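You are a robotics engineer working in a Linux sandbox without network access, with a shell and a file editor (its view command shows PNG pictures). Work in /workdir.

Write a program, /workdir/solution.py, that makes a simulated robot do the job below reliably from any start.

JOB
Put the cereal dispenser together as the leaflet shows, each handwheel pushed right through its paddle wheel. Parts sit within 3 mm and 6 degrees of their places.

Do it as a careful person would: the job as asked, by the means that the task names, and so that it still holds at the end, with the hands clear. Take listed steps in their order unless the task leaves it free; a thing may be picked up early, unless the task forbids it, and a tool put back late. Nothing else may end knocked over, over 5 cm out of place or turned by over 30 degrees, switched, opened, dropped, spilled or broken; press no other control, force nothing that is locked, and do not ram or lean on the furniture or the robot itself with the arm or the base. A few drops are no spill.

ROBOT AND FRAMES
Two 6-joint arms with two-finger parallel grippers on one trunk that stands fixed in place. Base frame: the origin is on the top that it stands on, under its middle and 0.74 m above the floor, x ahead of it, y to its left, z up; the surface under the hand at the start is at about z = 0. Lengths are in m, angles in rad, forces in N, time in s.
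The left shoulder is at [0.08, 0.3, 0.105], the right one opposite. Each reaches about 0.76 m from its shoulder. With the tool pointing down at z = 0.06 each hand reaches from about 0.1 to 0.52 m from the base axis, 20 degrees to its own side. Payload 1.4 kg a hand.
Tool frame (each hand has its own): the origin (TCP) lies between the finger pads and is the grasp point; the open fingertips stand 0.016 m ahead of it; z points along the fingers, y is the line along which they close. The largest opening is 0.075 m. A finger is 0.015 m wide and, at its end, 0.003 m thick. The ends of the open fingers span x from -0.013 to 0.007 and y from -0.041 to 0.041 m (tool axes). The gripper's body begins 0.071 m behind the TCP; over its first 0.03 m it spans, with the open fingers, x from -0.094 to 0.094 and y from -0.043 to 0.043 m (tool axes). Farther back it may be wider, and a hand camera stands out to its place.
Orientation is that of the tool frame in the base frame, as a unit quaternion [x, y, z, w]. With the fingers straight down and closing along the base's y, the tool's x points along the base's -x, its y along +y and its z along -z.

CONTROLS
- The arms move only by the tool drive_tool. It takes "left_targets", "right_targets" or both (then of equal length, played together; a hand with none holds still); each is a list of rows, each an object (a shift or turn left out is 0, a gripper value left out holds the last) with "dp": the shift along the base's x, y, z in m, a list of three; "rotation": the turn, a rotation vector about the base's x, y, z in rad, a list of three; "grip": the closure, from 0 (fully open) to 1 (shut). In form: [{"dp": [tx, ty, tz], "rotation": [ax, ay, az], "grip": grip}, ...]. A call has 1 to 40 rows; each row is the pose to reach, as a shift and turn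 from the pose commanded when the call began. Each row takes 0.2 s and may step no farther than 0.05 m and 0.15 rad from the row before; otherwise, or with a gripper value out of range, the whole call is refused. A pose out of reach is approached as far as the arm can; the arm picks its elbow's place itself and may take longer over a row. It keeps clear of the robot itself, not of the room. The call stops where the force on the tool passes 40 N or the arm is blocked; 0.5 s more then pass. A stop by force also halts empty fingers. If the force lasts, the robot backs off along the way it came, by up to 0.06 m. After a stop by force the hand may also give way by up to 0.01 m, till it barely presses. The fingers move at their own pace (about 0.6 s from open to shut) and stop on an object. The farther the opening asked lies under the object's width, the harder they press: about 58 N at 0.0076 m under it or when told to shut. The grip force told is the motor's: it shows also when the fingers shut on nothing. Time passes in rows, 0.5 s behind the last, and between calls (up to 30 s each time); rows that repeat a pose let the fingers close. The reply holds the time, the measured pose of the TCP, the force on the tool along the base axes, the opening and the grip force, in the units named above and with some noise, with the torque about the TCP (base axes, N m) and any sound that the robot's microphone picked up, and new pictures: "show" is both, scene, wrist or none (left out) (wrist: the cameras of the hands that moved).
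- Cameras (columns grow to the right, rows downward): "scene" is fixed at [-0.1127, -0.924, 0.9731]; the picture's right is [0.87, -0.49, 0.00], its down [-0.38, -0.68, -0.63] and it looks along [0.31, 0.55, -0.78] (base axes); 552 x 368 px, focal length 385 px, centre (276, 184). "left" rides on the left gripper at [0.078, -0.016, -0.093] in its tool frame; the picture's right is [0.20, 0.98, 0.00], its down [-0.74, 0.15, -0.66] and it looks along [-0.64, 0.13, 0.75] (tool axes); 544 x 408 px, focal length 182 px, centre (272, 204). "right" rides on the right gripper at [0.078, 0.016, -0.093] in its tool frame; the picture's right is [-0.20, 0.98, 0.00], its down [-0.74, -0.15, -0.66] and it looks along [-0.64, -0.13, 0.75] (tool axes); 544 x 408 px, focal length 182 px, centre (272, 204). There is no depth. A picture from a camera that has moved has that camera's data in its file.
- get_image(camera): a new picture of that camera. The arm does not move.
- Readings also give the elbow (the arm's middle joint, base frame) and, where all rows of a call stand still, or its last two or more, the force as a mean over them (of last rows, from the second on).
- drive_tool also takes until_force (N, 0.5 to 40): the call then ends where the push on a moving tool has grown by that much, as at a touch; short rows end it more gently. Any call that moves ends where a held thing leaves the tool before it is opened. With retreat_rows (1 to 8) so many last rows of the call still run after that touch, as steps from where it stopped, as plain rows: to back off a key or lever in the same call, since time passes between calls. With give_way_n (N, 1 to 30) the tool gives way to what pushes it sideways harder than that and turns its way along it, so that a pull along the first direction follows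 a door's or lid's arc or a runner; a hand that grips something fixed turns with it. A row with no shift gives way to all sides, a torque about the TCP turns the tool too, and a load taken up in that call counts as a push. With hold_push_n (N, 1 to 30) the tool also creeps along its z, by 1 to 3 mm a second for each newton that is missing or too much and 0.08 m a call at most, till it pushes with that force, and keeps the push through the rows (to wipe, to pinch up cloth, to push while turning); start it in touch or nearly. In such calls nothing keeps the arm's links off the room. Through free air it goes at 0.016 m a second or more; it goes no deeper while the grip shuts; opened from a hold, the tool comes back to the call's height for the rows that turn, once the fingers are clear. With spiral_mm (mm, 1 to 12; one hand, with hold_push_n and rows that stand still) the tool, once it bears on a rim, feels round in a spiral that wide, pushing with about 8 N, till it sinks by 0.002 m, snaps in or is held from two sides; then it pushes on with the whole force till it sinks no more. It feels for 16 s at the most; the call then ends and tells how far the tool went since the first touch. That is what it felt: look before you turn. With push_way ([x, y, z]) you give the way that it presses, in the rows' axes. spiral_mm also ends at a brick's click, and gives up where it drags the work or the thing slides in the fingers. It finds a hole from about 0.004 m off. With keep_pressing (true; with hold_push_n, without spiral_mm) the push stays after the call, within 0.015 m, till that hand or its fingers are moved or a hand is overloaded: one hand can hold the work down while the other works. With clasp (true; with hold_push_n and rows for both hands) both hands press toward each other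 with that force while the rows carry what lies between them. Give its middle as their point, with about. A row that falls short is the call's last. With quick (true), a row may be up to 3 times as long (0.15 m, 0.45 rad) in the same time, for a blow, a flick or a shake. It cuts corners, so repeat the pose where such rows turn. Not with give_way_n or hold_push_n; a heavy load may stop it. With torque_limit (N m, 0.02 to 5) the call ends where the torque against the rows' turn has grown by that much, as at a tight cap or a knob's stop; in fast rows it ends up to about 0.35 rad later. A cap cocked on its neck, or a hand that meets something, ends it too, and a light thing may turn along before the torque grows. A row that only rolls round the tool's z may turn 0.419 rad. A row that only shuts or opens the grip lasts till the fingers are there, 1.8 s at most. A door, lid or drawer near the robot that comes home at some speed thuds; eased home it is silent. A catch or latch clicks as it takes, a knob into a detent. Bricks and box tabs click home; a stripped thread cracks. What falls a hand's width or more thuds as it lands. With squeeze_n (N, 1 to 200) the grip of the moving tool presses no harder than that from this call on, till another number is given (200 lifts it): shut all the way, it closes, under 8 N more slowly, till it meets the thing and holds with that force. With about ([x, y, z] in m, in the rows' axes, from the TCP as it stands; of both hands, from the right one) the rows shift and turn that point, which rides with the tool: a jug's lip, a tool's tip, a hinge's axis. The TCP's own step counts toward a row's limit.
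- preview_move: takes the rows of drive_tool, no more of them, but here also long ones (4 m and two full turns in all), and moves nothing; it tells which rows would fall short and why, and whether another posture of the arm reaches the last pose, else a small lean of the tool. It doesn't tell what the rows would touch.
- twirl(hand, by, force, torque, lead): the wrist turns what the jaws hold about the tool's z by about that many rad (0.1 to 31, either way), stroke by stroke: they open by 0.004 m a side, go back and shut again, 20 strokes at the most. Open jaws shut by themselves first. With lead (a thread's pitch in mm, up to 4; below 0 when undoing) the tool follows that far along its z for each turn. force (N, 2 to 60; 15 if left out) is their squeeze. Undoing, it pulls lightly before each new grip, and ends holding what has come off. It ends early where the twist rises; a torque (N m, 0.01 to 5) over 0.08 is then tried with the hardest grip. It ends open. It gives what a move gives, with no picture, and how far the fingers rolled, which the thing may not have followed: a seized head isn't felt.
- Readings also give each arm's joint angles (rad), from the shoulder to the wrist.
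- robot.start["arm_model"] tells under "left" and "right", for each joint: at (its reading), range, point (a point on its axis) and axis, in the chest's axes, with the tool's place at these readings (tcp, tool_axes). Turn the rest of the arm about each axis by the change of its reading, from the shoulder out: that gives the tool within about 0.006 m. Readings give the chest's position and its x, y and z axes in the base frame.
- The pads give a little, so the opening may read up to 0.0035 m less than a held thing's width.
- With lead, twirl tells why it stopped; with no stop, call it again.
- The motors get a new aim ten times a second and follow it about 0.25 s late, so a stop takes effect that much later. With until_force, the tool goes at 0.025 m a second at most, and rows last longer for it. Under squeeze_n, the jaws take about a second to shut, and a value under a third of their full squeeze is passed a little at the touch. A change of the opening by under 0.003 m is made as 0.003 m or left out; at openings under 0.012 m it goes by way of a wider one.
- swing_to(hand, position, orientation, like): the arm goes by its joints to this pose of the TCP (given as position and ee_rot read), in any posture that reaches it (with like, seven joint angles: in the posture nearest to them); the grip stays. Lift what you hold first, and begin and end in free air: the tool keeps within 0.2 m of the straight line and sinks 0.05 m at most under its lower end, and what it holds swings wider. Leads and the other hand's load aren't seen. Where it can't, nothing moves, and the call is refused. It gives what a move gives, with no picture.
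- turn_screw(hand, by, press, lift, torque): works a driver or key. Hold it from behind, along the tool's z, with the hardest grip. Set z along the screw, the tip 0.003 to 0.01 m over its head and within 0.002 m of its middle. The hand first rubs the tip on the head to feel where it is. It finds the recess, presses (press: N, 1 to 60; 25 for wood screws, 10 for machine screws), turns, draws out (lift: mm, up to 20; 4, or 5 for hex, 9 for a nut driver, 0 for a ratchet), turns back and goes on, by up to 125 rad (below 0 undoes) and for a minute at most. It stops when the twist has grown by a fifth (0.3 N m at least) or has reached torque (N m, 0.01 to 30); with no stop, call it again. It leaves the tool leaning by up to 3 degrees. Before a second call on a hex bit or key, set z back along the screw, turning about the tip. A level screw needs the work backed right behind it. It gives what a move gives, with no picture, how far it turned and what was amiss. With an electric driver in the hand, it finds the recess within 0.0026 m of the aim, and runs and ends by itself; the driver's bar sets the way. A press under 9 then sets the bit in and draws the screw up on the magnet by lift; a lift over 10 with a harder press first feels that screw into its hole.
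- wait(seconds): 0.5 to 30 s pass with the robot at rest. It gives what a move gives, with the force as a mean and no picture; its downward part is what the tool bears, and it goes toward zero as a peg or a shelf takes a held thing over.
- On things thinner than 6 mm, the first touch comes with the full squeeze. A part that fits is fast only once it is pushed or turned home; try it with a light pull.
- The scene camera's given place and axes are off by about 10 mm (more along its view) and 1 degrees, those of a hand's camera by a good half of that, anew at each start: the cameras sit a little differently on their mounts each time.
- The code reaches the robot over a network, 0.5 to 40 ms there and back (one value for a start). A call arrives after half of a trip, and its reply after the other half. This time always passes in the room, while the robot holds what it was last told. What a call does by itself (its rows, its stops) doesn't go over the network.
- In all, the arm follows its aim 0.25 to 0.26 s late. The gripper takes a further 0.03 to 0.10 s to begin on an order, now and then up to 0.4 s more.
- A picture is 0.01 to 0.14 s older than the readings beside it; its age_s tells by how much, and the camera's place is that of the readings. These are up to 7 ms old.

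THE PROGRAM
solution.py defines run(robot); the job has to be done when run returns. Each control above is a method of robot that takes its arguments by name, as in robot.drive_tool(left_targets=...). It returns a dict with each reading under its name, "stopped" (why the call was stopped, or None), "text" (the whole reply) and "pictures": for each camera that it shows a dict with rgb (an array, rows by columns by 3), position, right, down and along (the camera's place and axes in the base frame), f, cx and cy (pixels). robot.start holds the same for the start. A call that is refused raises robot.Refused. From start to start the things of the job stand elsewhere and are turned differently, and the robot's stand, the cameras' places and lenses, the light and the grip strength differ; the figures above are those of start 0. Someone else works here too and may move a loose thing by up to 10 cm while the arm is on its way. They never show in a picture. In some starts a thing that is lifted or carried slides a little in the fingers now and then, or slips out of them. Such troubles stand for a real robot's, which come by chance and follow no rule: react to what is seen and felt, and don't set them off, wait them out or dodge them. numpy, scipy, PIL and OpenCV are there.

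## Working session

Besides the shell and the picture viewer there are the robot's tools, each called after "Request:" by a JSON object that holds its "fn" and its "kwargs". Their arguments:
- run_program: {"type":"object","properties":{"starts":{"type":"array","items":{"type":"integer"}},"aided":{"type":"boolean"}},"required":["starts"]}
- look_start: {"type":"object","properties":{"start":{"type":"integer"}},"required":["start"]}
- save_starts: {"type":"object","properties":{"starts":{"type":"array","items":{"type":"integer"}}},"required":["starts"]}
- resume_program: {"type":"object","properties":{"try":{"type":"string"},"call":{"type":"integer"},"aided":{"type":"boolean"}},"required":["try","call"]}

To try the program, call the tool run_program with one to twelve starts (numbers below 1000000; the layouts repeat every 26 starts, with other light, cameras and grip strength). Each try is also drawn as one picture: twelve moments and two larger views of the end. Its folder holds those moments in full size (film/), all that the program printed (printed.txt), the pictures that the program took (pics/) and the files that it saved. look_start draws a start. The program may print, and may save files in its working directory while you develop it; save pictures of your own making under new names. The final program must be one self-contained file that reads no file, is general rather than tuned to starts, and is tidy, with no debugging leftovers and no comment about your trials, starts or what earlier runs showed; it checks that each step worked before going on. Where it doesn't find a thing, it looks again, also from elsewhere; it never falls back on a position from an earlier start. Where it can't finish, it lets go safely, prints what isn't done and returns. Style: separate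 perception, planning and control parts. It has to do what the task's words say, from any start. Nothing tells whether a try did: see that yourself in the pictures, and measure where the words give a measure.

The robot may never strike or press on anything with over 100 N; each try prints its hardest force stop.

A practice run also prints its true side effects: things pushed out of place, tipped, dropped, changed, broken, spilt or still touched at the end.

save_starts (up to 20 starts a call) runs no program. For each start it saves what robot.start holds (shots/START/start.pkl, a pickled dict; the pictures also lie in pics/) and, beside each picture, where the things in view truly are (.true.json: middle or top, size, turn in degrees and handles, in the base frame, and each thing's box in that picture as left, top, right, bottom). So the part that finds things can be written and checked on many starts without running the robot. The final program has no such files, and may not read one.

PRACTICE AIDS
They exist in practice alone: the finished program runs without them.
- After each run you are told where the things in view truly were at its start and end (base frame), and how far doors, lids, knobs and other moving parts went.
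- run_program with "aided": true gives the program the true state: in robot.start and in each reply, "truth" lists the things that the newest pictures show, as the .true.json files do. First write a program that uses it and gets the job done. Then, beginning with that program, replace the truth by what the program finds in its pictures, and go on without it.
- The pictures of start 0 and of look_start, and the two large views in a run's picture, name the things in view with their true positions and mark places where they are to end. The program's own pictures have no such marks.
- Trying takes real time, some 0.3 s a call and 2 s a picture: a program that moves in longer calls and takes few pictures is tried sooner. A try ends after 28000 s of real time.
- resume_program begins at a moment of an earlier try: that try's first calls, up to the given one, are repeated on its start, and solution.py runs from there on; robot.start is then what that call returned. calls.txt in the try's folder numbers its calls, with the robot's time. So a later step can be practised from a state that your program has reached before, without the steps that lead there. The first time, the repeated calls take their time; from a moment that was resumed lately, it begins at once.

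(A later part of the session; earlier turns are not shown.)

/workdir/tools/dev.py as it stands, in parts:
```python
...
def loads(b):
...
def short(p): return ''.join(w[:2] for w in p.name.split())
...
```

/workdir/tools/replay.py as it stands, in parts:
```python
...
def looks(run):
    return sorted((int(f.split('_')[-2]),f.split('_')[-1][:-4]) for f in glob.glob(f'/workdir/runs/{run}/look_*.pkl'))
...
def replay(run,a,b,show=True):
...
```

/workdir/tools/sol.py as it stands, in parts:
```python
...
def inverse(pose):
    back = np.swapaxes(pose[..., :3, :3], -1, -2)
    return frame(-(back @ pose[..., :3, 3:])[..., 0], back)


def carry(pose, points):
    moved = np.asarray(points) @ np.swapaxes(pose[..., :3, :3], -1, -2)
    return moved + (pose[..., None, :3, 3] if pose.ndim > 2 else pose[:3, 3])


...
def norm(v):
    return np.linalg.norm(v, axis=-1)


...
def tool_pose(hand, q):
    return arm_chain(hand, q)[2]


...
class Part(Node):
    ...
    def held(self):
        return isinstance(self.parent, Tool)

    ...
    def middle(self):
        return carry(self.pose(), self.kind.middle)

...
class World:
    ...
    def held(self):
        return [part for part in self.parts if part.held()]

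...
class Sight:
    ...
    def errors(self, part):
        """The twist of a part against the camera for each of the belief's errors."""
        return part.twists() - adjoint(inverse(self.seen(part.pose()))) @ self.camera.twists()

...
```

View /workdir/view/a.png

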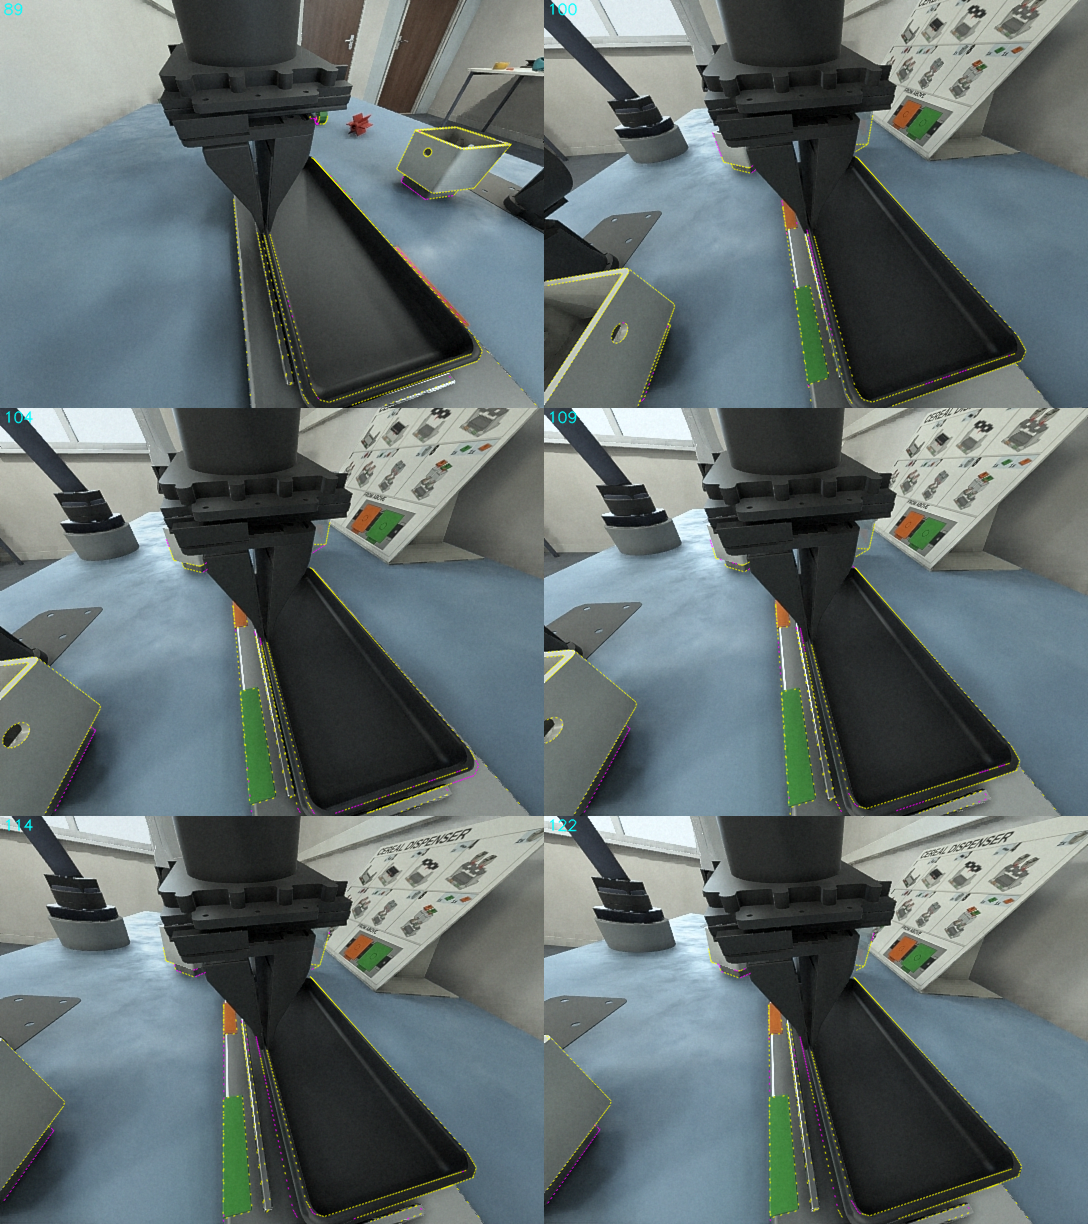

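```bash
cd /workdir && cat tools/replay.py; cat > /tmp/slides.py <<'E'
exec(open('/workdir/tools/replay.py').read().split("\nif __name__")[0])
for run in sorted(sum([glob.glob('/workdir/runs/'+g) for g in sys.argv[1].split(',')],[])):
    run=run.split('/')[-1]; last=None
    for n,cam in looks(run):
        if cam=='scene': continue
        f=f'/workdir/runs/{run}/look_{n}_{cam}.pkl'
        try: W,cam,pic,w,T=loads(open(f,'rb').read())
        except Exception as e: continue
        h=[p for p in W.parts if p.held()]
        if not h or not T or h[0].name=='stand': last=None; continue
        p=h[0]; t=min([t for t in T if TN.get(t['name'])==p.name],key=lambda t:norm(t['centre']-p.middle()),default=None)
        if t is None: continue
        tool=p.parent
        if last and last[0]==p.name:
            # same errors for both postures
            a=carry(inverse(tool_pose(tool.hand,last[1]+tool.errors[:6])),last[2]); P=tool_pose(tool.hand,tool.q+tool.errors[:6]); b=carry(inverse(P),np.array(t['centre']))
            d=(b-a)/MM
            if norm(d)>float(sys.argv[2]): print(run,last[3],n,short(p),'tool',d.round(),'base',(P[:3,:3]@d).round(),'tilt',last[4],t['tilt'],'moved %.0f'%(norm(last[2]-t['centre'])/MM),'gap %.1f %.1f'%(last[5]/MM,tool.opening/MM))
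        last=(p.name,tool.q.copy(),np.array(t['centre']),n,t['tilt'],tool.opening)
E
OMP_NUM_THREADS=1 timeout 550 python3 /tmp/slides.py '030*,027*' 4
```

```text
"""replay.py run a b : chain the looks a..b (while one part is held) with the present code; error of held part against its support"""
exec(open('/workdir/tools/relook.py').read().split("if __name__")[0])
def looks(run):
    return sorted((int(f.split('_')[-2]),f.split('_')[-1][:-4]) for f in glob.glob(f'/workdir/runs/{run}/look_*.pkl'))
def rel_err(W,held,sup,T):
    a=[t for t in T or [] if TN.get(t['name'])==held.name]; b=[t for t in T or [] if TN.get(t['name'])==sup.name]
    if not a or not b: return None
    ta=min(a,key=lambda t:norm(t['centre']-held.middle())); tb=min(b,key=lambda t:norm(t['centre']-sup.middle()))
    if norm(tb['centre']-sup.middle())>.05: return None
    return ((held.middle()-sup.middle())-(np.array(ta['centre'])-tb['centre']))/MM
def replay(run,a,b,show=True):
    W=None; out=[]
    for n,cam in looks(run):
        if not a<=n<=b: continue
        W2,cam,pic,watched,T=load(run,'%d_%s'%(n,cam)); idx=[W2.parts.index(p) for p in watched]
        if W is None: W=W2
        else:
            for h in SIDES: W.tools[h].moved(W2.tools[h].q,W2.tools[h].opening)
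            for p in W.held():
                if W.parts.index(p) in idx: p.loosen(spread((0.5, 0.2, 0.5), (0.3, 0.6, 0.3)))
        if not W2.held(): break
        watched=[W.parts[i] for i in idx]; held=W.held()[0]
        if len(watched)>1: sup=watched[1]; watched=PICK(watched)
        else: sup=None
        s=Eyes(None,W).study(cam,pic,watched)
        if str(n) in os.environ.get('DRAW','').split(','):
            g=float(os.environ.get('GAIN',3)); v=copy.copy(s.view); im=cv2.GaussianBlur(v.rgb,(0,0),.6); bx=[int(x) for x in os.environ.get("BOX","0,0,374,208").split(",")]
            v.rgb=np.clip((im-np.median(im[bx[1]:bx[3],bx[0]:bx[2]].reshape(-1,3),0))*g+128,0,255); IMS.append(draw(v,list(s.fits.values()),float(os.environ.get("SC",2.2)),bx,text=str(n))); sheet(IMS,2)
        if sup is not None:
            e=rel_err(W,held,sup,T); out.append((n,e))
            if show: print(n,'err',None if e is None else e.round(1),' '.join('%s %.2f/%d'%(short(p),f.support,f.size) for p,f in s.fits.items()))
    return out
PICK=lambda w:w; IMS=[]
def spans(run,word):
    out=[];a=None
    for l in open(f'/workdir/runs/{run}/log.txt'):
        w=l.split()
        if len(w)<3: continue
        if w[2] in('MOVE','DONE','TROUBLE') and a is not None and w[2]!='MOVE': out.append((a,int(w[0]))); a=None
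        if w[2]=='MOVE': want=word in l and ' seat ' in l
        if w[2]=='grip' and w[3]=='0' and want: a=int(w[0]); want=False
    return out
if __name__=='__main__':
    exec(os.environ.get('PRE',''))
    if sys.argv[2].isdigit(): replay(glob.glob('/workdir/runs/%s'%sys.argv[1])[0].split('/')[-1],int(sys.argv[2]),int(sys.argv[3]))
    else:
        for run in sorted(glob.glob('/workdir/runs/%s'%sys.argv[1])):
            run=run.split('/')[-1]
            for a,b in spans(run,sys.argv[2]):
                r=replay(run,a,b,False); print(run,a,' '.join('-' if e is None else '%.1f/%.0f'%(norm(e[:2]),e[2]) for n,e in r[:14]))
027_start0 53 56 tr tool [-5. -5. -5.] base [-6. -3.  5.] tilt 7 11 moved 428 gap 2.3 2.3
027_start0 83 87 tr tool [-0. -6.  0.] base [-5. -0. -1.] tilt 2 14 moved 106 gap 2.3 2.3
027_start0 114 117 br tool [-2. -0. -5.] base [-2. -1.  5.] tilt 0 10 moved 431 gap 35.9 35.9
027_start0 224 227 ch tool [-1. -4. -4.] base [-5.  0.  2.] tilt 0 22 moved 214 gap 57.2 57.2
027_start0 227 229 ch tool [ 4.  3. -1.] base [-4.  3. -0.] tilt 22 1 moved 87 gap 57.2 57.2
027_start0 248 251 pawh tool [-0.  2. -4.] base [-4. -1.  3.] tilt 90 78 moved 291 gap 21.8 21.8
027_start0 251 253 pawh tool [ 2. -4.  0.] base [-2. -4. -1.] tilt 78 91 moved 117 gap 21.8 21.8
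027_start0 277 280 pawh tool [-6. -4. -3.] base [-7. -2.  2.] tilt 90 95 moved 237 gap 22.1 22.1
027_start0 280 282 pawh tool [ 6.  5. -1.] base [-6.  5. -2.] tilt 95 90 moved 120 gap 22.1 22.1
027_start0 307 310 orha tool [ 0. -5. -0.] base [ 1.  2. -4.] tilt 90 96 moved 259 gap 33.5 33.5
027_start0 435 438 ho tool [-1. -1. -5.] base [-3.  2.  4.] tilt 2 25 moved 274 gap 2.6 2.6
027_start0 476 479 orli tool [-2.  5. -2.] base [-3.  4.  3.] tilt 1 12 moved 389 gap 22.9 22.9
027_start0 501 504 grli tool [-1. -5. -0.] base [-3. -4.  2.] tilt 1 16 moved 378 gap 22.9 22.9
027_start0 568 573 grli tool [1. 0. 4.] base [ 3. -1. -3.] tilt 2 3 moved 3 gap 22.9 22.9
027_start10 28 31 tr tool [ 11. -18.  -7.] base [ 14. -15.   7.] tilt 1 6 moved 509 gap 2.4 2.4
027_start10 56 59 br tool [-19.   4.  -1.] base [15. 11.  3.] tilt 2 8 moved 396 gap 35.4 35.4
027_start10 59 61 br tool [20. 13. -3.] base [16. 18.  3.] tilt 8 1 moved 111 gap 35.4 35.4
027_start10 89 91 ch tool [-2.  6. -3.] base [2. 6. 3.] tilt 19 1 moved 118 gap 57.0 57.3
027_start10 111 114 ch tool [ 4.  7. -4.] base [-5.  8.  0.] tilt 0 17 moved 178 gap 57.3 57.3
027_start10 142 144 pawh tool [  4. -13.   1.] base [10. -9. -1.] tilt 90 90 moved 47 gap 22.2 22.2
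027_start10 156 159 pawh tool [-1. 12.  3.] base [-3. 12.  0.] tilt 90 110 moved 225 gap 21.9 21.9
027_start10 159 161 pawh tool [-2.  7. -3.] base [2. 6. 4.] tilt 110 91 moved 118 gap 21.9 21.9
027_start10 182 185 pawh tool [ 7.  3. -5.] base [-7.  4. -1.] tilt 90 106 moved 263 gap 21.9 21.9
027_start10 209 212 orha tool [ 3. -3. -5.] base [3. 6. 0.] tilt 90 89 moved 206 gap 33.3 33.3
027_start10 263 266 grha tool [ 5.  5. -1.] base [-3.  7.  1.] tilt 90 89 moved 37 gap 33.3 33.3
027_start10 266 268 grha tool [12.  8. -2.] base [ 3. 14.  1.] tilt 89 89 moved 92 gap 33.3 33.3
027_start10 280 282 grha tool [-7. -3.  1.] base [ 3. -7. -1.] tilt 89 89 moved 23 gap 33.3 33.3
027_start10 294 296 grha tool [8. 5. 1.] base [ 2.  9. -1.] tilt 89 89 moved 4 gap 33.3 33.3
027_start10 307 309 grha tool [-8. -5.  0.] base [ 2. -9. -0.] tilt 89 89 moved 1 gap 32.4 32.4
027_start11 29 32 ho tool [ -0. -11.  -2.] base [-9. -6.  2.] tilt 1 5 moved 509 gap 2.6 2.6
027_start11 47 50 ho tool [-13. -18.  12.] base [-17. -19.  -3.] tilt 1 5 moved 560 gap 2.6 2.6
027_start11 127 130 tr tool [-15.  12.  -4.] base [-13.  13.   4.] tilt 0 14 moved 496 gap 2.3 2.3
027_start11 130 132 tr tool [-12.  -5. -20.] base [ 2.  8. 23.] tilt 14 28 moved 82 gap 2.3 3.0
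027_start11 133 138 tr tool [-10.  -9.  -5.] base [8. 9. 7.] tilt 28 31 moved 14 gap 3.0 5.0
027_start11 138 142 tr tool [-2. -3. -3.] base [2. 1. 4.] tilt 31 31 moved 1 gap 5.0 5.3
027_start11 142 144 tr tool [ 8. 10.  3.] base [-9. -9. -6.] tilt 31 30 moved 6 gap 5.3 3.3
027_start11 148 153 tr tool [-9. -8. -3.] base [7. 8. 5.] tilt 30 30 moved 8 gap 3.3 5.3
027_start11 153 157 tr tool [10.  8.  2.] base [ -7. -10.  -5.] tilt 30 30 moved 8 gap 5.3 3.3
027_start11 158 162 tr tool [-13. -10.   0.] base [-10. -13.  -4.] tilt 30 48 moved 142 gap 3.3 2.3
027_start11 164 169 tr tool [-1.  1. -5.] base [1. 0. 5.] tilt 36 35 moved 4 gap 2.3 2.3
027_start11 173 178 tr tool [21. 17. -5.] base [-17. -21.  -3.] tilt 35 37 moved 140 gap 2.3 2.3
027_start11 180 185 tr tool [-0.  3. -3.] base [-3. -0.  3.] tilt 36 36 moved 3 gap 2.3 3.0
027_start11 189 191 tr tool [2. 0. 4.] base [-0. -1. -4.] tilt 36 36 moved 3 gap 3.0 2.6
027_start11 192 196 tr tool [-18. -19.   2.] base [-17. -19.  -7.] tilt 36 51 moved 146 gap 2.6 2.3
027_start11 211 213 tr tool [ 1. -2.  4.] base [-2.  0. -4.] tilt 36 36 moved 0 gap 2.6 2.6
027_start11 214 219 tr tool [23. 17. -2.] base [-16. -23.  -6.] tilt 36 35 moved 141 gap 2.6 2.3
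027_start11 221 226 tr tool [-1.  2. -5.] base [-2.  0.  5.] tilt 37 37 moved 4 gap 2.3 3.0
027_start11 230 233 tr tool [2. 1. 4.] base [-1. -1. -4.] tilt 37 37 moved 2 gap 3.0 2.6
027_start11 234 239 tr tool [ -2. -32.   0.] base [-28. -16.  -1.] tilt 37 12 moved 371 gap 2.6 2.3
027_start11 239 241 tr tool [-6.  0.  5.] base [ 0. -7. -4.] tilt 12 38 moved 70 gap 2.3 2.3
027_start11 257 260 tr tool [ 7. 30. -7.] base [-30.  -9.  -0.] tilt 0 14 moved 492 gap 2.6 2.6
027_start11 260 262 tr tool [1. 0. 4.] base [-0. -1. -4.] tilt 14 1 moved 125 gap 2.6 2.6
027_start11 300 303 br tool [ 4.  2. -1.] base [-3.  3.  1.] tilt 1 9 moved 204 gap 35.3 35.3
027_start11 303 305 br tool [2. 4. 2.] base [-1.  4. -2.] tilt 9 1 moved 109 gap 35.3 35.3
027_start11 320 323 br tool [-2.  5. -5.] base [-5. -2.  4.] tilt 1 9 moved 277 gap 35.3 35.3
027_start11 349 351 ch tool [-0.  4. -2.] base [-4. -1.  2.] tilt 6 1 moved 94 gap 57.4 57.4
027_start11 494 496 ch tool [-26.   6. -10.] base [-24. -16.   1.] tilt 1 1 moved 30 gap 57.1 57.1
027_start11 509 512 ch tool [ -2. -10.  -1.] base [ 3. -9.  3.] tilt 0 10 moved 183 gap 57.1 57.1
027_start11 512 514 ch tool [-4. -1.  2.] base [ 4. -1. -1.] tilt 10 1 moved 108 gap 57.1 57.1
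027_start11 533 536 pawh tool [ 3.  4. -4.] base [-5.  4.  2.] tilt 90 99 moved 161 gap 21.8 21.8
027_start11 558 561 pawh tool [-12. -11.   1.] base [  5. -15.   5.] tilt 90 99 moved 253 gap 21.5 21.5
027_start11 561 563 pawh tool [4. 8. 2.] base [-2.  8. -4.] tilt 99 91 moved 114 gap 21.5 21.5
027_start11 589 592 orha tool [-8. -7.  6.] base [ -7.   1. -10.] tilt 90 89 moved 190 gap 32.3 32.3
027_start11 592 594 orha tool [-2. -5. -2.] base [-3.  2. -4.] tilt 89 90 moved 106 gap 32.3 32.3
027_start11 641 644 orha tool [-1. 10. -3.] base [-1. -8.  6.] tilt 87 87 moved 70 gap 32.3 32.3
027_start11 684 687 orha tool [-3. -6.  3.] base [-3. -0. -6.] tilt 89 89 moved 49 gap 32.3 32.3
027_start11 735 738 grha tool [-14.  -4.   1.] base [12. -2.  7.] tilt 90 99 moved 394 gap 32.3 32.3
027_start11 738 740 grha tool [1. 1. 4.] base [ 1.  1. -4.] tilt 99 88 moved 124 gap 32.3 32.3
027_start11 766 769 ho tool [-1. 13. -6.] base [-5. 13.  5.] tilt 2 9 moved 386 gap 2.6 2.6
027_start11 769 771 ho tool [-1.  6.  3.] base [ 2.  6. -0.] tilt 9 13 moved 126 gap 2.6 2.6
027_start14 30 32 ch tool [ -7. -12.   0.] base [ -8. -11.   0.] tilt 0 1 moved 70 gap 57.1 57.1
027_start14 46 49 ho tool [ -3. -10.   6.] base [-10.  -6.  -4.] tilt 0 13 moved 655 gap 2.5 2.5
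027_start14 93 96 tr tool [-12.   9.  -4.] base [-8. 12.  5.] tilt 6 9 moved 475 gap 2.2 2.2
027_start14 122 125 br tool [-1.  3.  2.] base [ 1.  3. -2.] tilt 0 9 moved 117 gap 35.3 35.3
027_start14 155 159 br tool [-14. -17. -11.] base [-21. -13.   4.] tilt 1 22 moved 550 gap 35.3 35.3
027_start14 184 187 ch tool [ 3. -1. -4.] base [-5. -2.  2.] tilt 0 9 moved 178 gap 57.1 57.1
027_start14 209 212 ch tool [ 3.  2. -5.] base [-4.  4.  2.] tilt 0 11 moved 199 gap 57.1 57.1
027_start14 212 214 ch tool [2. 4. 0.] base [-2.  4. -1.] tilt 11 1 moved 96 gap 57.1 57.1
027_start14 235 238 pawh tool [ 3. -0. -5.] base [-5. -1.  3.] tilt 90 91 moved 205 gap 21.6 21.6
027_start14 261 264 pawh tool [ -5. -11.   3.] base [ -0. -12.   2.] tilt 90 97 moved 180 gap 22.1 22.1
027_start14 264 266 pawh tool [ 2.  5. -2.] base [-2.  5.  1.] tilt 97 90 moved 115 gap 22.1 22.1
027_start14 287 290 orha tool [-5. -7.  4.] base [-4.  1. -8.] tilt 90 94 moved 205 gap 33.3 33.3
027_start14 336 339 grha tool [ 2. -1. -6.] base [-0. -0.  7.] tilt 90 107 moved 69 gap 32.2 32.2
027_start14 339 341 grha tool [-4.  1.  2.] base [ 3.  1. -4.] tilt 107 93 moved 111 gap 32.2 32.2
027_start14 353 356 grha tool [-1. -5. -3.] base [-2. -4.  4.] tilt 90 105 moved 156 gap 32.2 32.2
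027_start14 356 358 grha tool [-4.  2.  3.] base [ 5.  2. -1.] tilt 105 90 moved 117 gap 32.2 32.2
027_start14 380 383 ho tool [ -2.   4. -10.] base [-7.  4.  8.] tilt 3 11 moved 495 gap 2.5 2.5
027_start14 383 385 ho tool [4. 5. 2.] base [-1.  5. -4.] tilt 11 3 moved 131 gap 2.5 2.5
027_start14 419 422 ho tool [ 1.  1. -6.] base [-4.  2.  4.] tilt 2 12 moved 187 gap 2.5 2.5
027_start14 422 424 ho tool [4. 4. 0.] base [-2.  4. -3.] tilt 12 3 moved 36 gap 2.5 2.5
027_start14 447 450 orli tool [ 1.  8. -6.] base [-8.  4.  3.] tilt 2 6 moved 356 gap 23.0 23.0
027_start14 473 476 grli tool [-11. -10.   5.] base [  0. -15.   5.] tilt 1 12 moved 365 gap 23.0 23.0
027_start14 476 478 grli tool [3. 4. 0.] base [-1.  4. -3.] tilt 12 1 moved 106 gap 23.0 23.0
027_start2 57 60 ho tool [-10.   6.   6.] base [-10.   9.  -1.] tilt 1 10 moved 292 gap 2.5 2.5
027_start2 60 62 ho tool [ 3. -3. -0.] base [ 4. -1. -1.] tilt 10 1 moved 116 gap 2.5 2.5
027_start2 114 117 tr tool [-6.  1. -5.] base [-2.  5.  5.] tilt 1 8 moved 568 gap 2.5 2.5
027_start2 203 207 br tool [ 2.  1. -4.] base [-1.  3.  3.] tilt 3 5 moved 401 gap 35.3 35.3
027_start2 278 282 br tool [-3. -4. -3.] base [-5. -2.  3.] tilt 0 15 moved 90 gap 35.3 35.3
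027_start2 282 284 br tool [1. 4. 1.] base [ 4.  0. -1.] tilt 15 2 moved 112 gap 35.3 35.3
027_start2 304 306 br tool [-4.  1.  2.] base [-1.  4. -1.] tilt 13 1 moved 114 gap 35.3 35.3
027_start20 54 57 tr tool [-4.  2.  1.] base [-2.  4. -1.] tilt 7 13 moved 476 gap 2.5 2.2
027_start20 81 83 br tool [ 1.  4. -1.] base [-2.  3.  1.] tilt 1 1 moved 109 gap 35.2 35.2
027_start20 97 100 br tool [-1.  4. -4.] base [3. 1. 5.] tilt 1 9 moved 441 gap 35.5 35.2
027_start20 188 190 ch tool [9. 3. 1.] base [-9.  3. -1.] tilt 1 1 moved 97 gap 57.5 57.5
027_start20 210 213 ch tool [ 6. -7. -4.] base [-10.  -1.   0.] tilt 0 30 moved 237 gap 57.0 57.0
027_start20 213 215 ch tool [ 2.  5. -1.] base [-3.  5.  1.] tilt 30 0 moved 125 gap 57.0 57.0
027_start20 234 236 pawh tool [5. 2. 0.] base [-4. -4.  1.] tilt 90 89 moved 56 gap 21.7 21.7
027_start20 247 250 pawh tool [-4. -1. -4.] base [ 1. -2.  5.] tilt 90 101 moved 271 gap 21.5 21.5
027_start20 279 282 pawh tool [ 1. -4.  0.] base [-1. -4.  1.] tilt 90 94 moved 211 gap 21.5 21.5
027_start20 282 284 pawh tool [-3. -0. -3.] base [2. 0. 4.] tilt 94 90 moved 115 gap 21.5 21.5
027_start20 308 311 orha tool [-9. -8.  3.] base [-9.  1. -8.] tilt 90 86 moved 252 gap 33.0 33.0
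027_start20 311 313 orha tool [-1. -4. -1.] base [-1.  2. -4.] tilt 86 90 moved 63 gap 33.0 33.0
027_start20 313 315 orha tool [-4. -1.  0.] base [-4. -1. -1.] tilt 90 90 moved 70 gap 33.0 33.0
027_start20 328 332 orha tool [ 9. 10.  1.] base [ 9. -9.  1.] tilt 90 80 moved 216 gap 33.0 33.0
027_start20 348 351 orha tool [-3. -4. -1.] base [-3.  3. -3.] tilt 90 90 moved 95 gap 33.0 32.8
027_start20 351 353 orha tool [-0. -4. -2.] base [-0.  3. -3.] tilt 90 90 moved 96 gap 32.8 32.8
027_start20 438 441 ho tool [ 1.  2. -4.] base [-4.  1.  2.] tilt 2 12 moved 194 gap 2.5 2.5
027_start20 441 443 ho tool [5. 1. 4.] base [-1.  1. -6.] tilt 12 2 moved 120 gap 2.5 2.5
027_start20 497 500 ho tool [15. -3. -8.] base [-17.   1.  -1.] tilt 2 21 moved 226 gap 2.5 2.5
027_start20 530 533 orli tool [-6. -1.  3.] base [6. 2. 3.] tilt 1 9 moved 391 gap 22.0 22.0
027_start5 76 78 ch tool [-6. -1.  3.] base [-1. -6. -3.] tilt 8 0 moved 118 gap 57.3 57.3
027_start5 123 126 tr tool [ 2. -6. -5.] base [-8.  1.  3.] tilt 1 12 moved 487 gap 2.2 2.2
027_start5 151 155 br tool [ 4.  6. -4.] base [-4. -6.  4.] tilt 1 7 moved 419 gap 35.3 35.3
027_start5 183 186 ch tool [ 4.  5. -6.] base [-7. -5.  2.] tilt 0 22 moved 211 gap 57.1 57.1
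027_start5 186 188 ch tool [ 7. -5.  0.] base [-6. -6. -3.] tilt 22 1 moved 109 gap 57.1 57.1
027_start5 210 213 ch tool [ 5.  2. -5.] base [-5.  4.  2.] tilt 0 9 moved 235 gap 57.1 57.1
027_start5 238 241 pawh tool [-3.  6. -0.] base [-2.  7.  2.] tilt 90 96 moved 195 gap 21.7 21.7
027_start5 288 291 orha tool [ 3. -8. -3.] base [ 2.  6. -6.] tilt 90 93 moved 251 gap 32.1 32.1
027_start5 478 480 grha tool [-0.  1. -4.] base [-2.  1.  3.] tilt 68 89 moved 108 gap 32.9 32.9
027_start5 540 543 ho tool [-1. -4. -3.] base [-2. -4.  2.] tilt 1 7 moved 230 gap 2.5 2.5
027_start5 570 573 orli tool [ 1. -3. -8.] base [-4. -6.  4.] tilt 1 8 moved 382 gap 22.0 22.0
027_start5 573 575 orli tool [ 1. -5.  1.] base [ 1. -5. -1.] tilt 8 0 moved 120 gap 22.0 22.0
027_start5 611 615 orli tool [0. 4. 2.] base [-2.  4. -1.] tilt 1 2 moved 297 gap 22.0 22.0
027_start7 27 29 ch tool [5. 5. 1.] base [-6.  2. -1.] tilt 0 1 moved 94 gap 57.6 57.6
027_start7 95 98 tr tool [  7. -11.   6.] base [12. -5. -6.] tilt 1 8 moved 596 gap 2.4 2.2
027_start7 138 141 br tool [-2.  2.  2.] base [ 3. -2. -1.] tilt 1 2 moved 355 gap 35.0 35.0
027_start7 196 199 ch tool [-1.  8. -1.] base [-7.  2.  1.] tilt 0 14 moved 173 gap 57.1 57.1
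027_start7 199 201 ch tool [ 4.  5. -4.] base [-6.  4.  2.] tilt 14 0 moved 112 gap 57.1 57.1
027_start7 221 224 ch tool [10.  2.  0.] base [-7.  6. -5.] tilt 0 11 moved 174 gap 57.1 57.1
027_start7 270 273 pawh tool [ 4.  1. -4.] base [-5.  1.  2.] tilt 90 89 moved 196 gap 22.1 22.1
027_start7 300 303 orha tool [10. -3. -5.] base [7. 8. 2.] tilt 90 83 moved 155 gap 32.4 32.4
027_start7 303 305 orha tool [ 4.  2. -1.] base [3. 1. 2.] tilt 83 90 moved 172 gap 32.4 32.4
027_start7 331 334 grha tool [ 8. -1. -0.] base [-7.  1. -3.] tilt 90 95 moved 311 gap 33.6 33.4
027_start7 420 422 ho tool [-3.  0.  3.] base [ 1. -4.  1.] tilt 3 2 moved 125 gap 2.6 2.6
027_start7 458 460 ho tool [ 4. -1. -3.] base [-5. -1. -0.] tilt 17 1 moved 88 gap 2.6 2.6
027_start7 506 509 orli tool [-3. -4.  0.] base [-2. -4.  2.] tilt 1 8 moved 331 gap 22.6 22.1
027_start7 575 578 grli tool [-4. -8.  6.] base [ 8. -8.  0.] tilt 1 12 moved 441 gap 22.3 22.3
030_start0 49 52 tr tool [-0. -2. -6.] base [-3. -1.  6.] tilt 1 9 moved 413 gap 2.3 2.3
030_start0 98 101 br tool [-3. -1. -7.] base [-3. -3.  7.] tilt 1 21 moved 488 gap 35.4 35.4
030_start0 126 129 ch tool [ 3.  1. -3.] base [-4.  1.  1.] tilt 1 10 moved 198 gap 57.2 57.2
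030_start0 175 178 pawh tool [ 0.  2. -5.] base [-4. -1.  3.] tilt 90 78 moved 293 gap 21.8 21.8
030_start0 178 180 pawh tool [ 2. -5.  0.] base [-2. -5. -1.] tilt 78 91 moved 120 gap 21.8 21.8
030_start0 202 205 pawh tool [-5. -3. -3.] base [-6. -2.  3.] tilt 90 95 moved 237 gap 21.8 21.8
030_start0 205 207 pawh tool [ 7.  3. -2.] base [-7.  3. -2.] tilt 95 90 moved 114 gap 21.8 21.8
030_start0 230 233 orha tool [ 0. -6. -1.] base [-0.  4. -5.] tilt 90 93 moved 232 gap 32.2 32.2
030_start0 379 382 ho tool [-1. -0. -5.] base [-3.  3.  4.] tilt 2 25 moved 270 gap 2.6 2.6
030_start0 396 400 ho tool [0. 1. 5.] base [ 2. -2. -3.] tilt 1 5 moved 226 gap 2.6 2.6
030_start0 415 418 ho tool [-2. -4. -4.] base [-3. -2.  4.] tilt 1 3 moved 222 gap 2.6 2.6
030_start0 445 448 orli tool [-2.  5. -2.] base [-4.  4.  2.] tilt 1 12 moved 392 gap 22.9 22.9
030_start10 25 29 tr tool [-22.  -8.  -1.] base [11. 20.  4.] tilt 2 10 moved 508 gap 2.4 2.4
030_start10 29 31 tr tool [-0. -4. -3.] base [ 4. -0.  3.] tilt 10 1 moved 109 gap 2.4 2.4
030_start10 67 71 tr tool [14. 26.  0.] base [27. 10.  5.] tilt 1 12 moved 121 gap 2.4 2.4
030_start10 123 126 br tool [13.  9. -1.] base [ 7. 14.  2.] tilt 1 21 moved 466 gap 35.7 35.1
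030_start10 126 128 br tool [ 3.  2. -6.] base [3. 4. 5.] tilt 21 2 moved 109 gap 35.1 35.1
030_start10 154 156 ch tool [-1.  5. -2.] base [1. 5. 2.] tilt 19 1 moved 116 gap 57.3 57.3
030_start10 175 178 ch tool [ 4.  7. -3.] base [-4.  7. -0.] tilt 0 17 moved 175 gap 57.3 57.3
030_start10 200 202 pawh tool [  3. -14.  -1.] base [12. -8.  1.] tilt 90 90 moved 44 gap 21.9 21.9
030_start10 213 216 pawh tool [-1. 11.  3.] base [-2. 11.  1.] tilt 90 110 moved 221 gap 21.9 21.9
030_start10 216 218 pawh tool [-3.  7. -5.] base [2. 7. 5.] tilt 110 90 moved 122 gap 21.9 21.9
030_start10 237 240 pawh tool [ 6.  2. -4.] base [-7.  4. -1.] tilt 90 106 moved 262 gap 21.9 21.9
030_start10 275 278 orha tool [ 3. -2. -5.] base [2. 5. 1.] tilt 90 89 moved 203 gap 33.3 33.3
030_start10 316 319 grha tool [ 4.  5. -0.] base [-2.  6.  0.] tilt 90 90 moved 36 gap 33.3 33.3
030_start10 319 321 grha tool [13.  9. -2.] base [ 3. 16.  2.] tilt 90 90 moved 92 gap 33.3 33.3
030_start10 332 334 grha tool [-7. -4.  1.] base [ 3. -8. -1.] tilt 89 89 moved 4 gap 33.6 33.6
030_start10 346 348 grha tool [6. 4. 1.] base [ 2.  8. -1.] tilt 90 90 moved 1 gap 33.0 33.0
030_start10 360 363 grha tool [ 3. -3. -4.] base [-4.  5.  2.] tilt 89 105 moved 134 gap 33.0 33.0
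030_start10 369 371 grha tool [-3.  1.  4.] base [ 2. -3. -3.] tilt 103 89 moved 121 gap 33.0 33.0
030_start10 383 386 grha tool [ 3. -4. -4.] base [-4.  4.  2.] tilt 89 104 moved 126 gap 32.4 32.4
030_start10 392 394 grha tool [-3.  2.  5.] base [ 3. -3. -4.] tilt 102 89 moved 120 gap 32.4 32.4
030_start10 406 409 grha tool [ 3. -4. -4.] base [-5.  4.  2.] tilt 89 103 moved 127 gap 32.4 32.4
030_start10 415 417 grha tool [-3.  3.  4.] base [ 4. -3. -3.] tilt 102 89 moved 117 gap 32.4 32.4
030_start11 29 32 ho tool [  0. -10.  -2.] base [-9. -6.  1.] tilt 1 4 moved 509 gap 2.6 2.6
030_start11 48 51 ho tool [ -0. -13.   6.] base [ -7. -12.  -4.] tilt 2 2 moved 413 gap 2.6 2.6
030_start11 51 53 ho tool [ 3. -3.  0.] base [-4. -0. -2.] tilt 2 3 moved 108 gap 2.6 2.6
030_start11 92 95 tr tool [-13.  12.   8.] base [-10.  14.  -9.] tilt 0 16 moved 507 gap 2.3 2.0
030_start11 153 156 br tool [9. 1. 3.] base [-9.  1. -3.] tilt 0 12 moved 187 gap 35.3 35.3
030_start11 173 176 br tool [-2. -5. -2.] base [-5. -4. -0.] tilt 1 22 moved 322 gap 35.3 35.3
030_start11 200 203 ch tool [-4. -4.  2.] base [-4. -4.  2.] tilt 1 14 moved 171 gap 57.4 57.4
030_start11 228 230 ch tool [-24.  -8.   1.] base [-16. -19.  -1.] tilt 0 1 moved 80 gap 57.1 57.1
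030_start11 241 244 ch tool [ 12.   2. -12.] base [-13.  10.   5.] tilt 0 15 moved 264 gap 57.1 57.1
030_start11 244 246 ch tool [6. 9. 4.] base [-5.  9. -6.] tilt 15 1 moved 105 gap 57.1 57.1
030_start11 266 269 pawh tool [ 2.  2. -6.] base [-4. -0.  4.] tilt 90 90 moved 160 gap 21.8 21.8
030_start11 269 271 pawh tool [ 5.  1. -0.] base [-4.  1. -2.] tilt 90 90 moved 120 gap 21.8 21.8
030_start11 292 295 pawh tool [-4. -4. -1.] base [ 2. -3.  5.] tilt 90 106 moved 220 gap 21.5 21.5
030_start11 295 297 pawh tool [-3.  2.  5.] base [ 5.  3. -2.] tilt 106 90 moved 133 gap 21.5 21.5
030_start11 318 321 orha tool [-8. -7.  5.] base [-8.  1. -9.] tilt 90 97 moved 212 gap 32.3 32.3
030_start11 321 323 orha tool [-2. -7. -0.] base [-3.  2. -6.] tilt 97 90 moved 144 gap 32.3 32.3
030_start11 337 340 orha tool [ 3.  5. -2.] base [ 3. -3.  4.] tilt 90 90 moved 41 gap 32.3 32.3
030_start11 360 363 grha tool [-11.  -1.   0.] base [9. 0. 7.] tilt 90 100 moved 367 gap 33.7 33.7
030_start11 388 391 ho tool [-2. 14. -3.] base [ 2. 13.  4.] tilt 3 1 moved 388 gap 2.6 2.6
030_start11 391 393 ho tool [-0.  5.  2.] base [ 1.  5. -1.] tilt 1 3 moved 118 gap 2.6 2.6
030_start11 415 418 ho tool [-5. 13. -2.] base [ 3. 13.  5.] tilt 2 1 moved 426 gap 2.6 2.6
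030_start11 418 420 ho tool [0. 6. 1.] base [ 0.  6. -1.] tilt 1 2 moved 115 gap 2.6 2.6
030_start11 432 436 ho tool [ -3. -15.   9.] base [-12. -12.  -3.] tilt 2 3 moved 349 gap 2.6 2.6
030_start11 452 455 ho tool [-1.  6. -5.] base [-2.  7.  5.] tilt 1 5 moved 344 gap 2.6 2.6
030_start11 455 457 ho tool [ 3.  7. -1.] base [-3.  7. -2.] tilt 5 1 moved 100 gap 2.6 2.6
030_start11 493 497 ho tool [ -4. -12.   4.] base [ -4. -12.  -1.] tilt 2 3 moved 282 gap 2.6 2.6
030_start11 513 516 ho tool [ -2.  17. -10.] base [-9. 13. 11.] tilt 2 16 moved 399 gap 2.6 2.6
030_start11 516 518 ho tool [8. 1. 9.] base [  1.   1. -12.] tilt 16 1 moved 97 gap 2.6 2.6
030_start11 543 546 orli tool [ 1. 13. -6.] base [-13.   4.   5.] tilt 2 9 moved 366 gap 22.4 22.4
030_start11 546 548 orli tool [ 3.  2. -3.] base [-4. -2.  0.] tilt 9 1 moved 114 gap 22.4 22.4
030_start11 569 572 grli tool [ -8. -18.   5.] base [  2. -20.   3.] tilt 1 5 moved 310 gap 22.4 22.4
030_start11 572 574 grli tool [2. 7. 0.] base [-2.  7. -2.] tilt 5 1 moved 114 gap 22.4 22.1
030_start2 63 66 ho tool [-4.  4.  7.] base [-4.  8. -3.] tilt 1 13 moved 298 gap 2.5 2.5
030_start2 112 115 tr tool [-7.  1. -5.] base [-4.  6.  6.] tilt 1 13 moved 586 gap 2.5 2.5
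030_start2 142 145 br tool [-1. -4.  1.] base [-4. -2. -1.] tilt 0 9 moved 353 gap 35.3 35.3
030_start2 174 176 ch tool [-1. -0. -4.] base [-1. -1.  4.] tilt 19 1 moved 124 gap 57.2 57.2
030_start2 196 198 ch tool [-4. -6. -1.] base [-4. -6.  1.] tilt 1 1 moved 43 gap 57.2 57.2
030_start2 209 212 ch tool [ 1.  3. -4.] base [-1.  3.  4.] tilt 0 18 moved 219 gap 57.2 57.2
030_start2 212 214 ch tool [2. 5. 2.] base [-2.  5. -3.] tilt 18 0 moved 125 gap 57.2 57.2
030_start2 238 241 pawh tool [ -8. -14.   3.] base [-16.   2.  -5.] tilt 90 105 moved 282 gap 22.0 22.0
030_start2 287 290 pawh tool [-0. -2. -6.] base [-3. -2.  5.] tilt 90 99 moved 343 gap 22.0 22.0
030_start2 314 316 orha tool [-7. -8. -1.] base [-11.   0.  -1.] tilt 90 92 moved 79 gap 32.4 32.4
030_start2 331 334 orha tool [ -9. -12.   0.] base [-14.   4.  -4.] tilt 90 80 moved 224 gap 32.4 32.4
030_start2 334 336 orha tool [-4.  1. -4.] base [-4.  3.  3.] tilt 80 90 moved 163 gap 32.4 32.4
030_start2 396 398 ho tool [-3. -1. -6.] base [-2. -1.  7.] tilt 26 1 moved 134 gap 2.5 2.5
030_start2 433 435 ho tool [1. 4. 2.] base [-0.  4. -2.] tilt 8 1 moved 112 gap 2.5 2.5
030_start2 463 466 orli tool [ -5. -11.   3.] base [-8. -9.  0.] tilt 1 12 moved 349 gap 22.0 22.0
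030_start2 494 497 grli tool [-3. -2. -3.] base [-1. -2.  4.] tilt 1 10 moved 418 gap 22.7 22.7
030_start20 25 28 ho tool [ 2. -4.  5.] base [-4. -3. -5.] tilt 0 11 moved 673 gap 2.5 2.5
030_start20 72 75 tr tool [-2. -1. -6.] base [1. 3. 5.] tilt 6 7 moved 556 gap 2.5 2.5
030_start20 107 111 tr tool [-13. -10.  -3.] base [ -3. -16.  -1.] tilt 2 9 moved 105 gap 2.5 2.5
030_start20 111 113 tr tool [-3.  2. -0.] base [ 2. -3. -0.] tilt 9 2 moved 98 gap 2.5 2.5
030_start20 178 181 br tool [  4. -11. -10.] base [  2. -13.   7.] tilt 1 41 moved 366 gap 35.5 35.5
030_start20 181 183 br tool [-13.  -2.   2.] base [ -1. -12.  -4.] tilt 41 1 moved 115 gap 35.5 35.5
030_start20 228 230 ch tool [-8. -3. -2.] base [-3. -8.  0.] tilt 0 1 moved 57 gap 57.0 57.0
030_start20 241 244 ch tool [ 6.  0. -5.] base [-8. -0.  3.] tilt 0 3 moved 193 gap 57.0 57.0
030_start20 267 269 pawh tool [ 4.  1. -0.] base [-3. -3.  1.] tilt 91 89 moved 44 gap 22.0 22.0
030_start20 306 309 pawh tool [-4. -7. -1.] base [-0. -8.  3.] tilt 90 94 moved 242 gap 22.0 22.0
030_start20 335 338 orha tool [-6. -5.  1.] base [-6.  2. -4.] tilt 90 88 moved 155 gap 33.0 33.0
030_start20 338 340 orha tool [-4. -6. -2.] base [-5.  3. -5.] tilt 88 90 moved 129 gap 33.0 33.0
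030_start20 365 368 grha tool [-3. -4.  1.] base [ 3. -4.  1.] tilt 90 87 moved 279 gap 32.3 32.3
030_start20 390 393 ho tool [-8. -1. -7.] base [-2. -3. 10.] tilt 1 14 moved 610 gap 2.5 2.5
030_start20 393 395 ho tool [4. 4. 2.] base [-1.  4. -4.] tilt 14 2 moved 130 gap 2.5 2.5
030_start20 414 417 ho tool [ 1. -4.  4.] base [ 2. -5. -2.] tilt 1 13 moved 153 gap 2.5 2.5
030_start20 417 419 ho tool [-2.  3. -3.] base [-1.  3.  3.] tilt 13 1 moved 136 gap 2.5 2.5
030_start20 431 435 ho tool [ 1. -3.  9.] base [ 2. -6. -7.] tilt 1 3 moved 216 gap 2.5 2.5
030_start20 451 454 ho tool [-0. -2. -7.] base [-5. -1.  5.] tilt 2 10 moved 274 gap 2.5 2.5
030_start20 454 456 ho tool [ 4.  5. -0.] base [-3.  4. -2.] tilt 10 2 moved 99 gap 2.5 2.5
030_start20 485 488 orli tool [ 0. 10. -2.] base [-8.  6.  3.] tilt 1 13 moved 376 gap 22.5 22.5
030_start20 511 513 grli tool [149. -21. 137.] base [  18.  -24. -202.] tilt 0 0 moved 19 gap 22.5 0.0
030_start20 525 528 grli tool [ 6. -0.  3.] base [-1. -2. -6.] tilt 2 16 moved 391 gap 22.7 22.5
030_start20 528 530 grli tool [-2.  3. -1.] base [-0.  3.  2.] tilt 16 1 moved 113 gap 22.5 22.2
030_start25 100 104 tr tool [0. 0. 4.] base [-0.  0. -4.] tilt 1 1 moved 25 gap 2.2 2.0
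030_start25 178 181 br tool [ 4. -1. -3.] base [-5. -0.  1.] tilt 1 37 moved 454 gap 35.4 35.4
030_start25 289 291 ch tool [3. 3. 1.] base [ 5. -0. -0.] tilt 1 0 moved 88 gap 57.2 57.2
030_start25 358 361 pawh tool [-3. -4.  0.] base [ 0. -5.  1.] tilt 90 71 moved 316 gap 21.8 21.8
030_start25 389 392 orha tool [ 0. -6. -0.] base [-0.  4. -5.] tilt 90 88 moved 229 gap 33.4 33.4
030_start25 392 394 orha tool [-3. -3. -0.] base [-3.  0. -2.] tilt 88 90 moved 81 gap 33.4 33.4
030_start25 524 526 ho tool [ 8. -0.  5.] base [-3. -0. -9.] tilt 1 2 moved 121 gap 2.4 2.4
030_start25 558 561 orli tool [-3.  4.  1.] base [0. 5. 1.] tilt 1 8 moved 356 gap 22.8 22.8
030_start7 28 30 ho tool [ 5.  4. -2.] base [-1.  7.  1.] tilt 3 5 moved 98 gap 2.6 2.6
030_start7 151 154 ho tool [ 6.  6. -3.] base [2. 9. 1.] tilt 2 13 moved 468 gap 2.6 2.6
030_start7 154 156 ho tool [ -6.  20. -30.] base [10. 13. 32.] tilt 13 46 moved 62 gap 2.6 16.3
030_start7 273 276 tr tool [  4. -13.  -4.] base [12. -4.  7.] tilt 1 17 moved 557 gap 2.4 2.4
030_start7 341 344 ch tool [-4.  2.  0.] base [-2.  4.  1.] tilt 0 7 moved 128 gap 57.6 57.6
030_start7 395 398 br tool [-5. -8.  5.] base [-8. -6. -4.] tilt 0 21 moved 357 gap 35.5 35.3
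030_start7 450 453 br tool [ 9.  8. -0.] base [-7.  9.  1.] tilt 0 13 moved 228 gap 35.5 35.5
030_start7 453 455 br tool [ 8. -4. -2.] base [-5.  7.  3.] tilt 13 1 moved 68 gap 35.5 35.5
030_start7 512 515 ch tool [-4.  2. -0.] base [3. 4. 2.] tilt 0 15 moved 139 gap 57.1 57.1
030_start7 515 517 ch tool [ 3. -5.  6.] base [-1. -5. -6.] tilt 15 0 moved 119 gap 57.1 57.1
030_start7 635 638 pawh tool [-0. -5. -1.] base [ 2. -4.  2.] tilt 90 99 moved 253 gap 21.8 21.8
030_start7 638 640 pawh tool [ 5.  2. -2.] base [-6.  1. -0.] tilt 99 90 moved 111 gap 21.8 21.8
030_start7 699 702 pawh tool [-5.  5.  0.] base [3. 5. 3.] tilt 90 110 moved 404 gap 21.8 21.8
030_start7 702 704 pawh tool [-3. -3. -1.] base [ 2. -3.  2.] tilt 110 89 moved 89 gap 21.8 21.8
030_start7 767 770 orha tool [10. -3. -6.] base [8. 8. 5.] tilt 90 95 moved 209 gap 32.4 32.4
030_start7 770 772 orha tool [ 7.  4. -2.] base [6. 2. 5.] tilt 95 89 moved 170 gap 32.4 32.4
```

```bash
cd /workdir && export OMP_NUM_THREADS=1; COLS=3 python3 tools/relook.py 030_start5 0_scene,6,15,17,45,69 0.9
```

```text
0_scene tr 0.48/43 ch 0.65/72 pawh 0.52/66 orha 0.62/28 orli 0.59/86 ch 0.63/25 grha 0.60/24 st 0.56/263
6 br 0.65/180 tr 0.46/214 orli 0.64/150 orha 0.72/74 pawh 0.53/106 ho 0.51/280
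15 ch 0.65/189 grli 0.64/119 grha 0.46/29 pawh 0.50/139 st 0.50/191 ho 0.43/272
17 br 0.61/25 !tr 0.01/30 orli 0.64/73 grli 0.65/67 ch 0.63/73 pawh 0.51/63 pawh 0.52/23 st 0.55/322
45 tr 0.40/199
69 br 0.66/266 !orli 0.14/100 orha 0.61/59 pawh 0.53/195 st 0.43/42 ho 0.39/257
```

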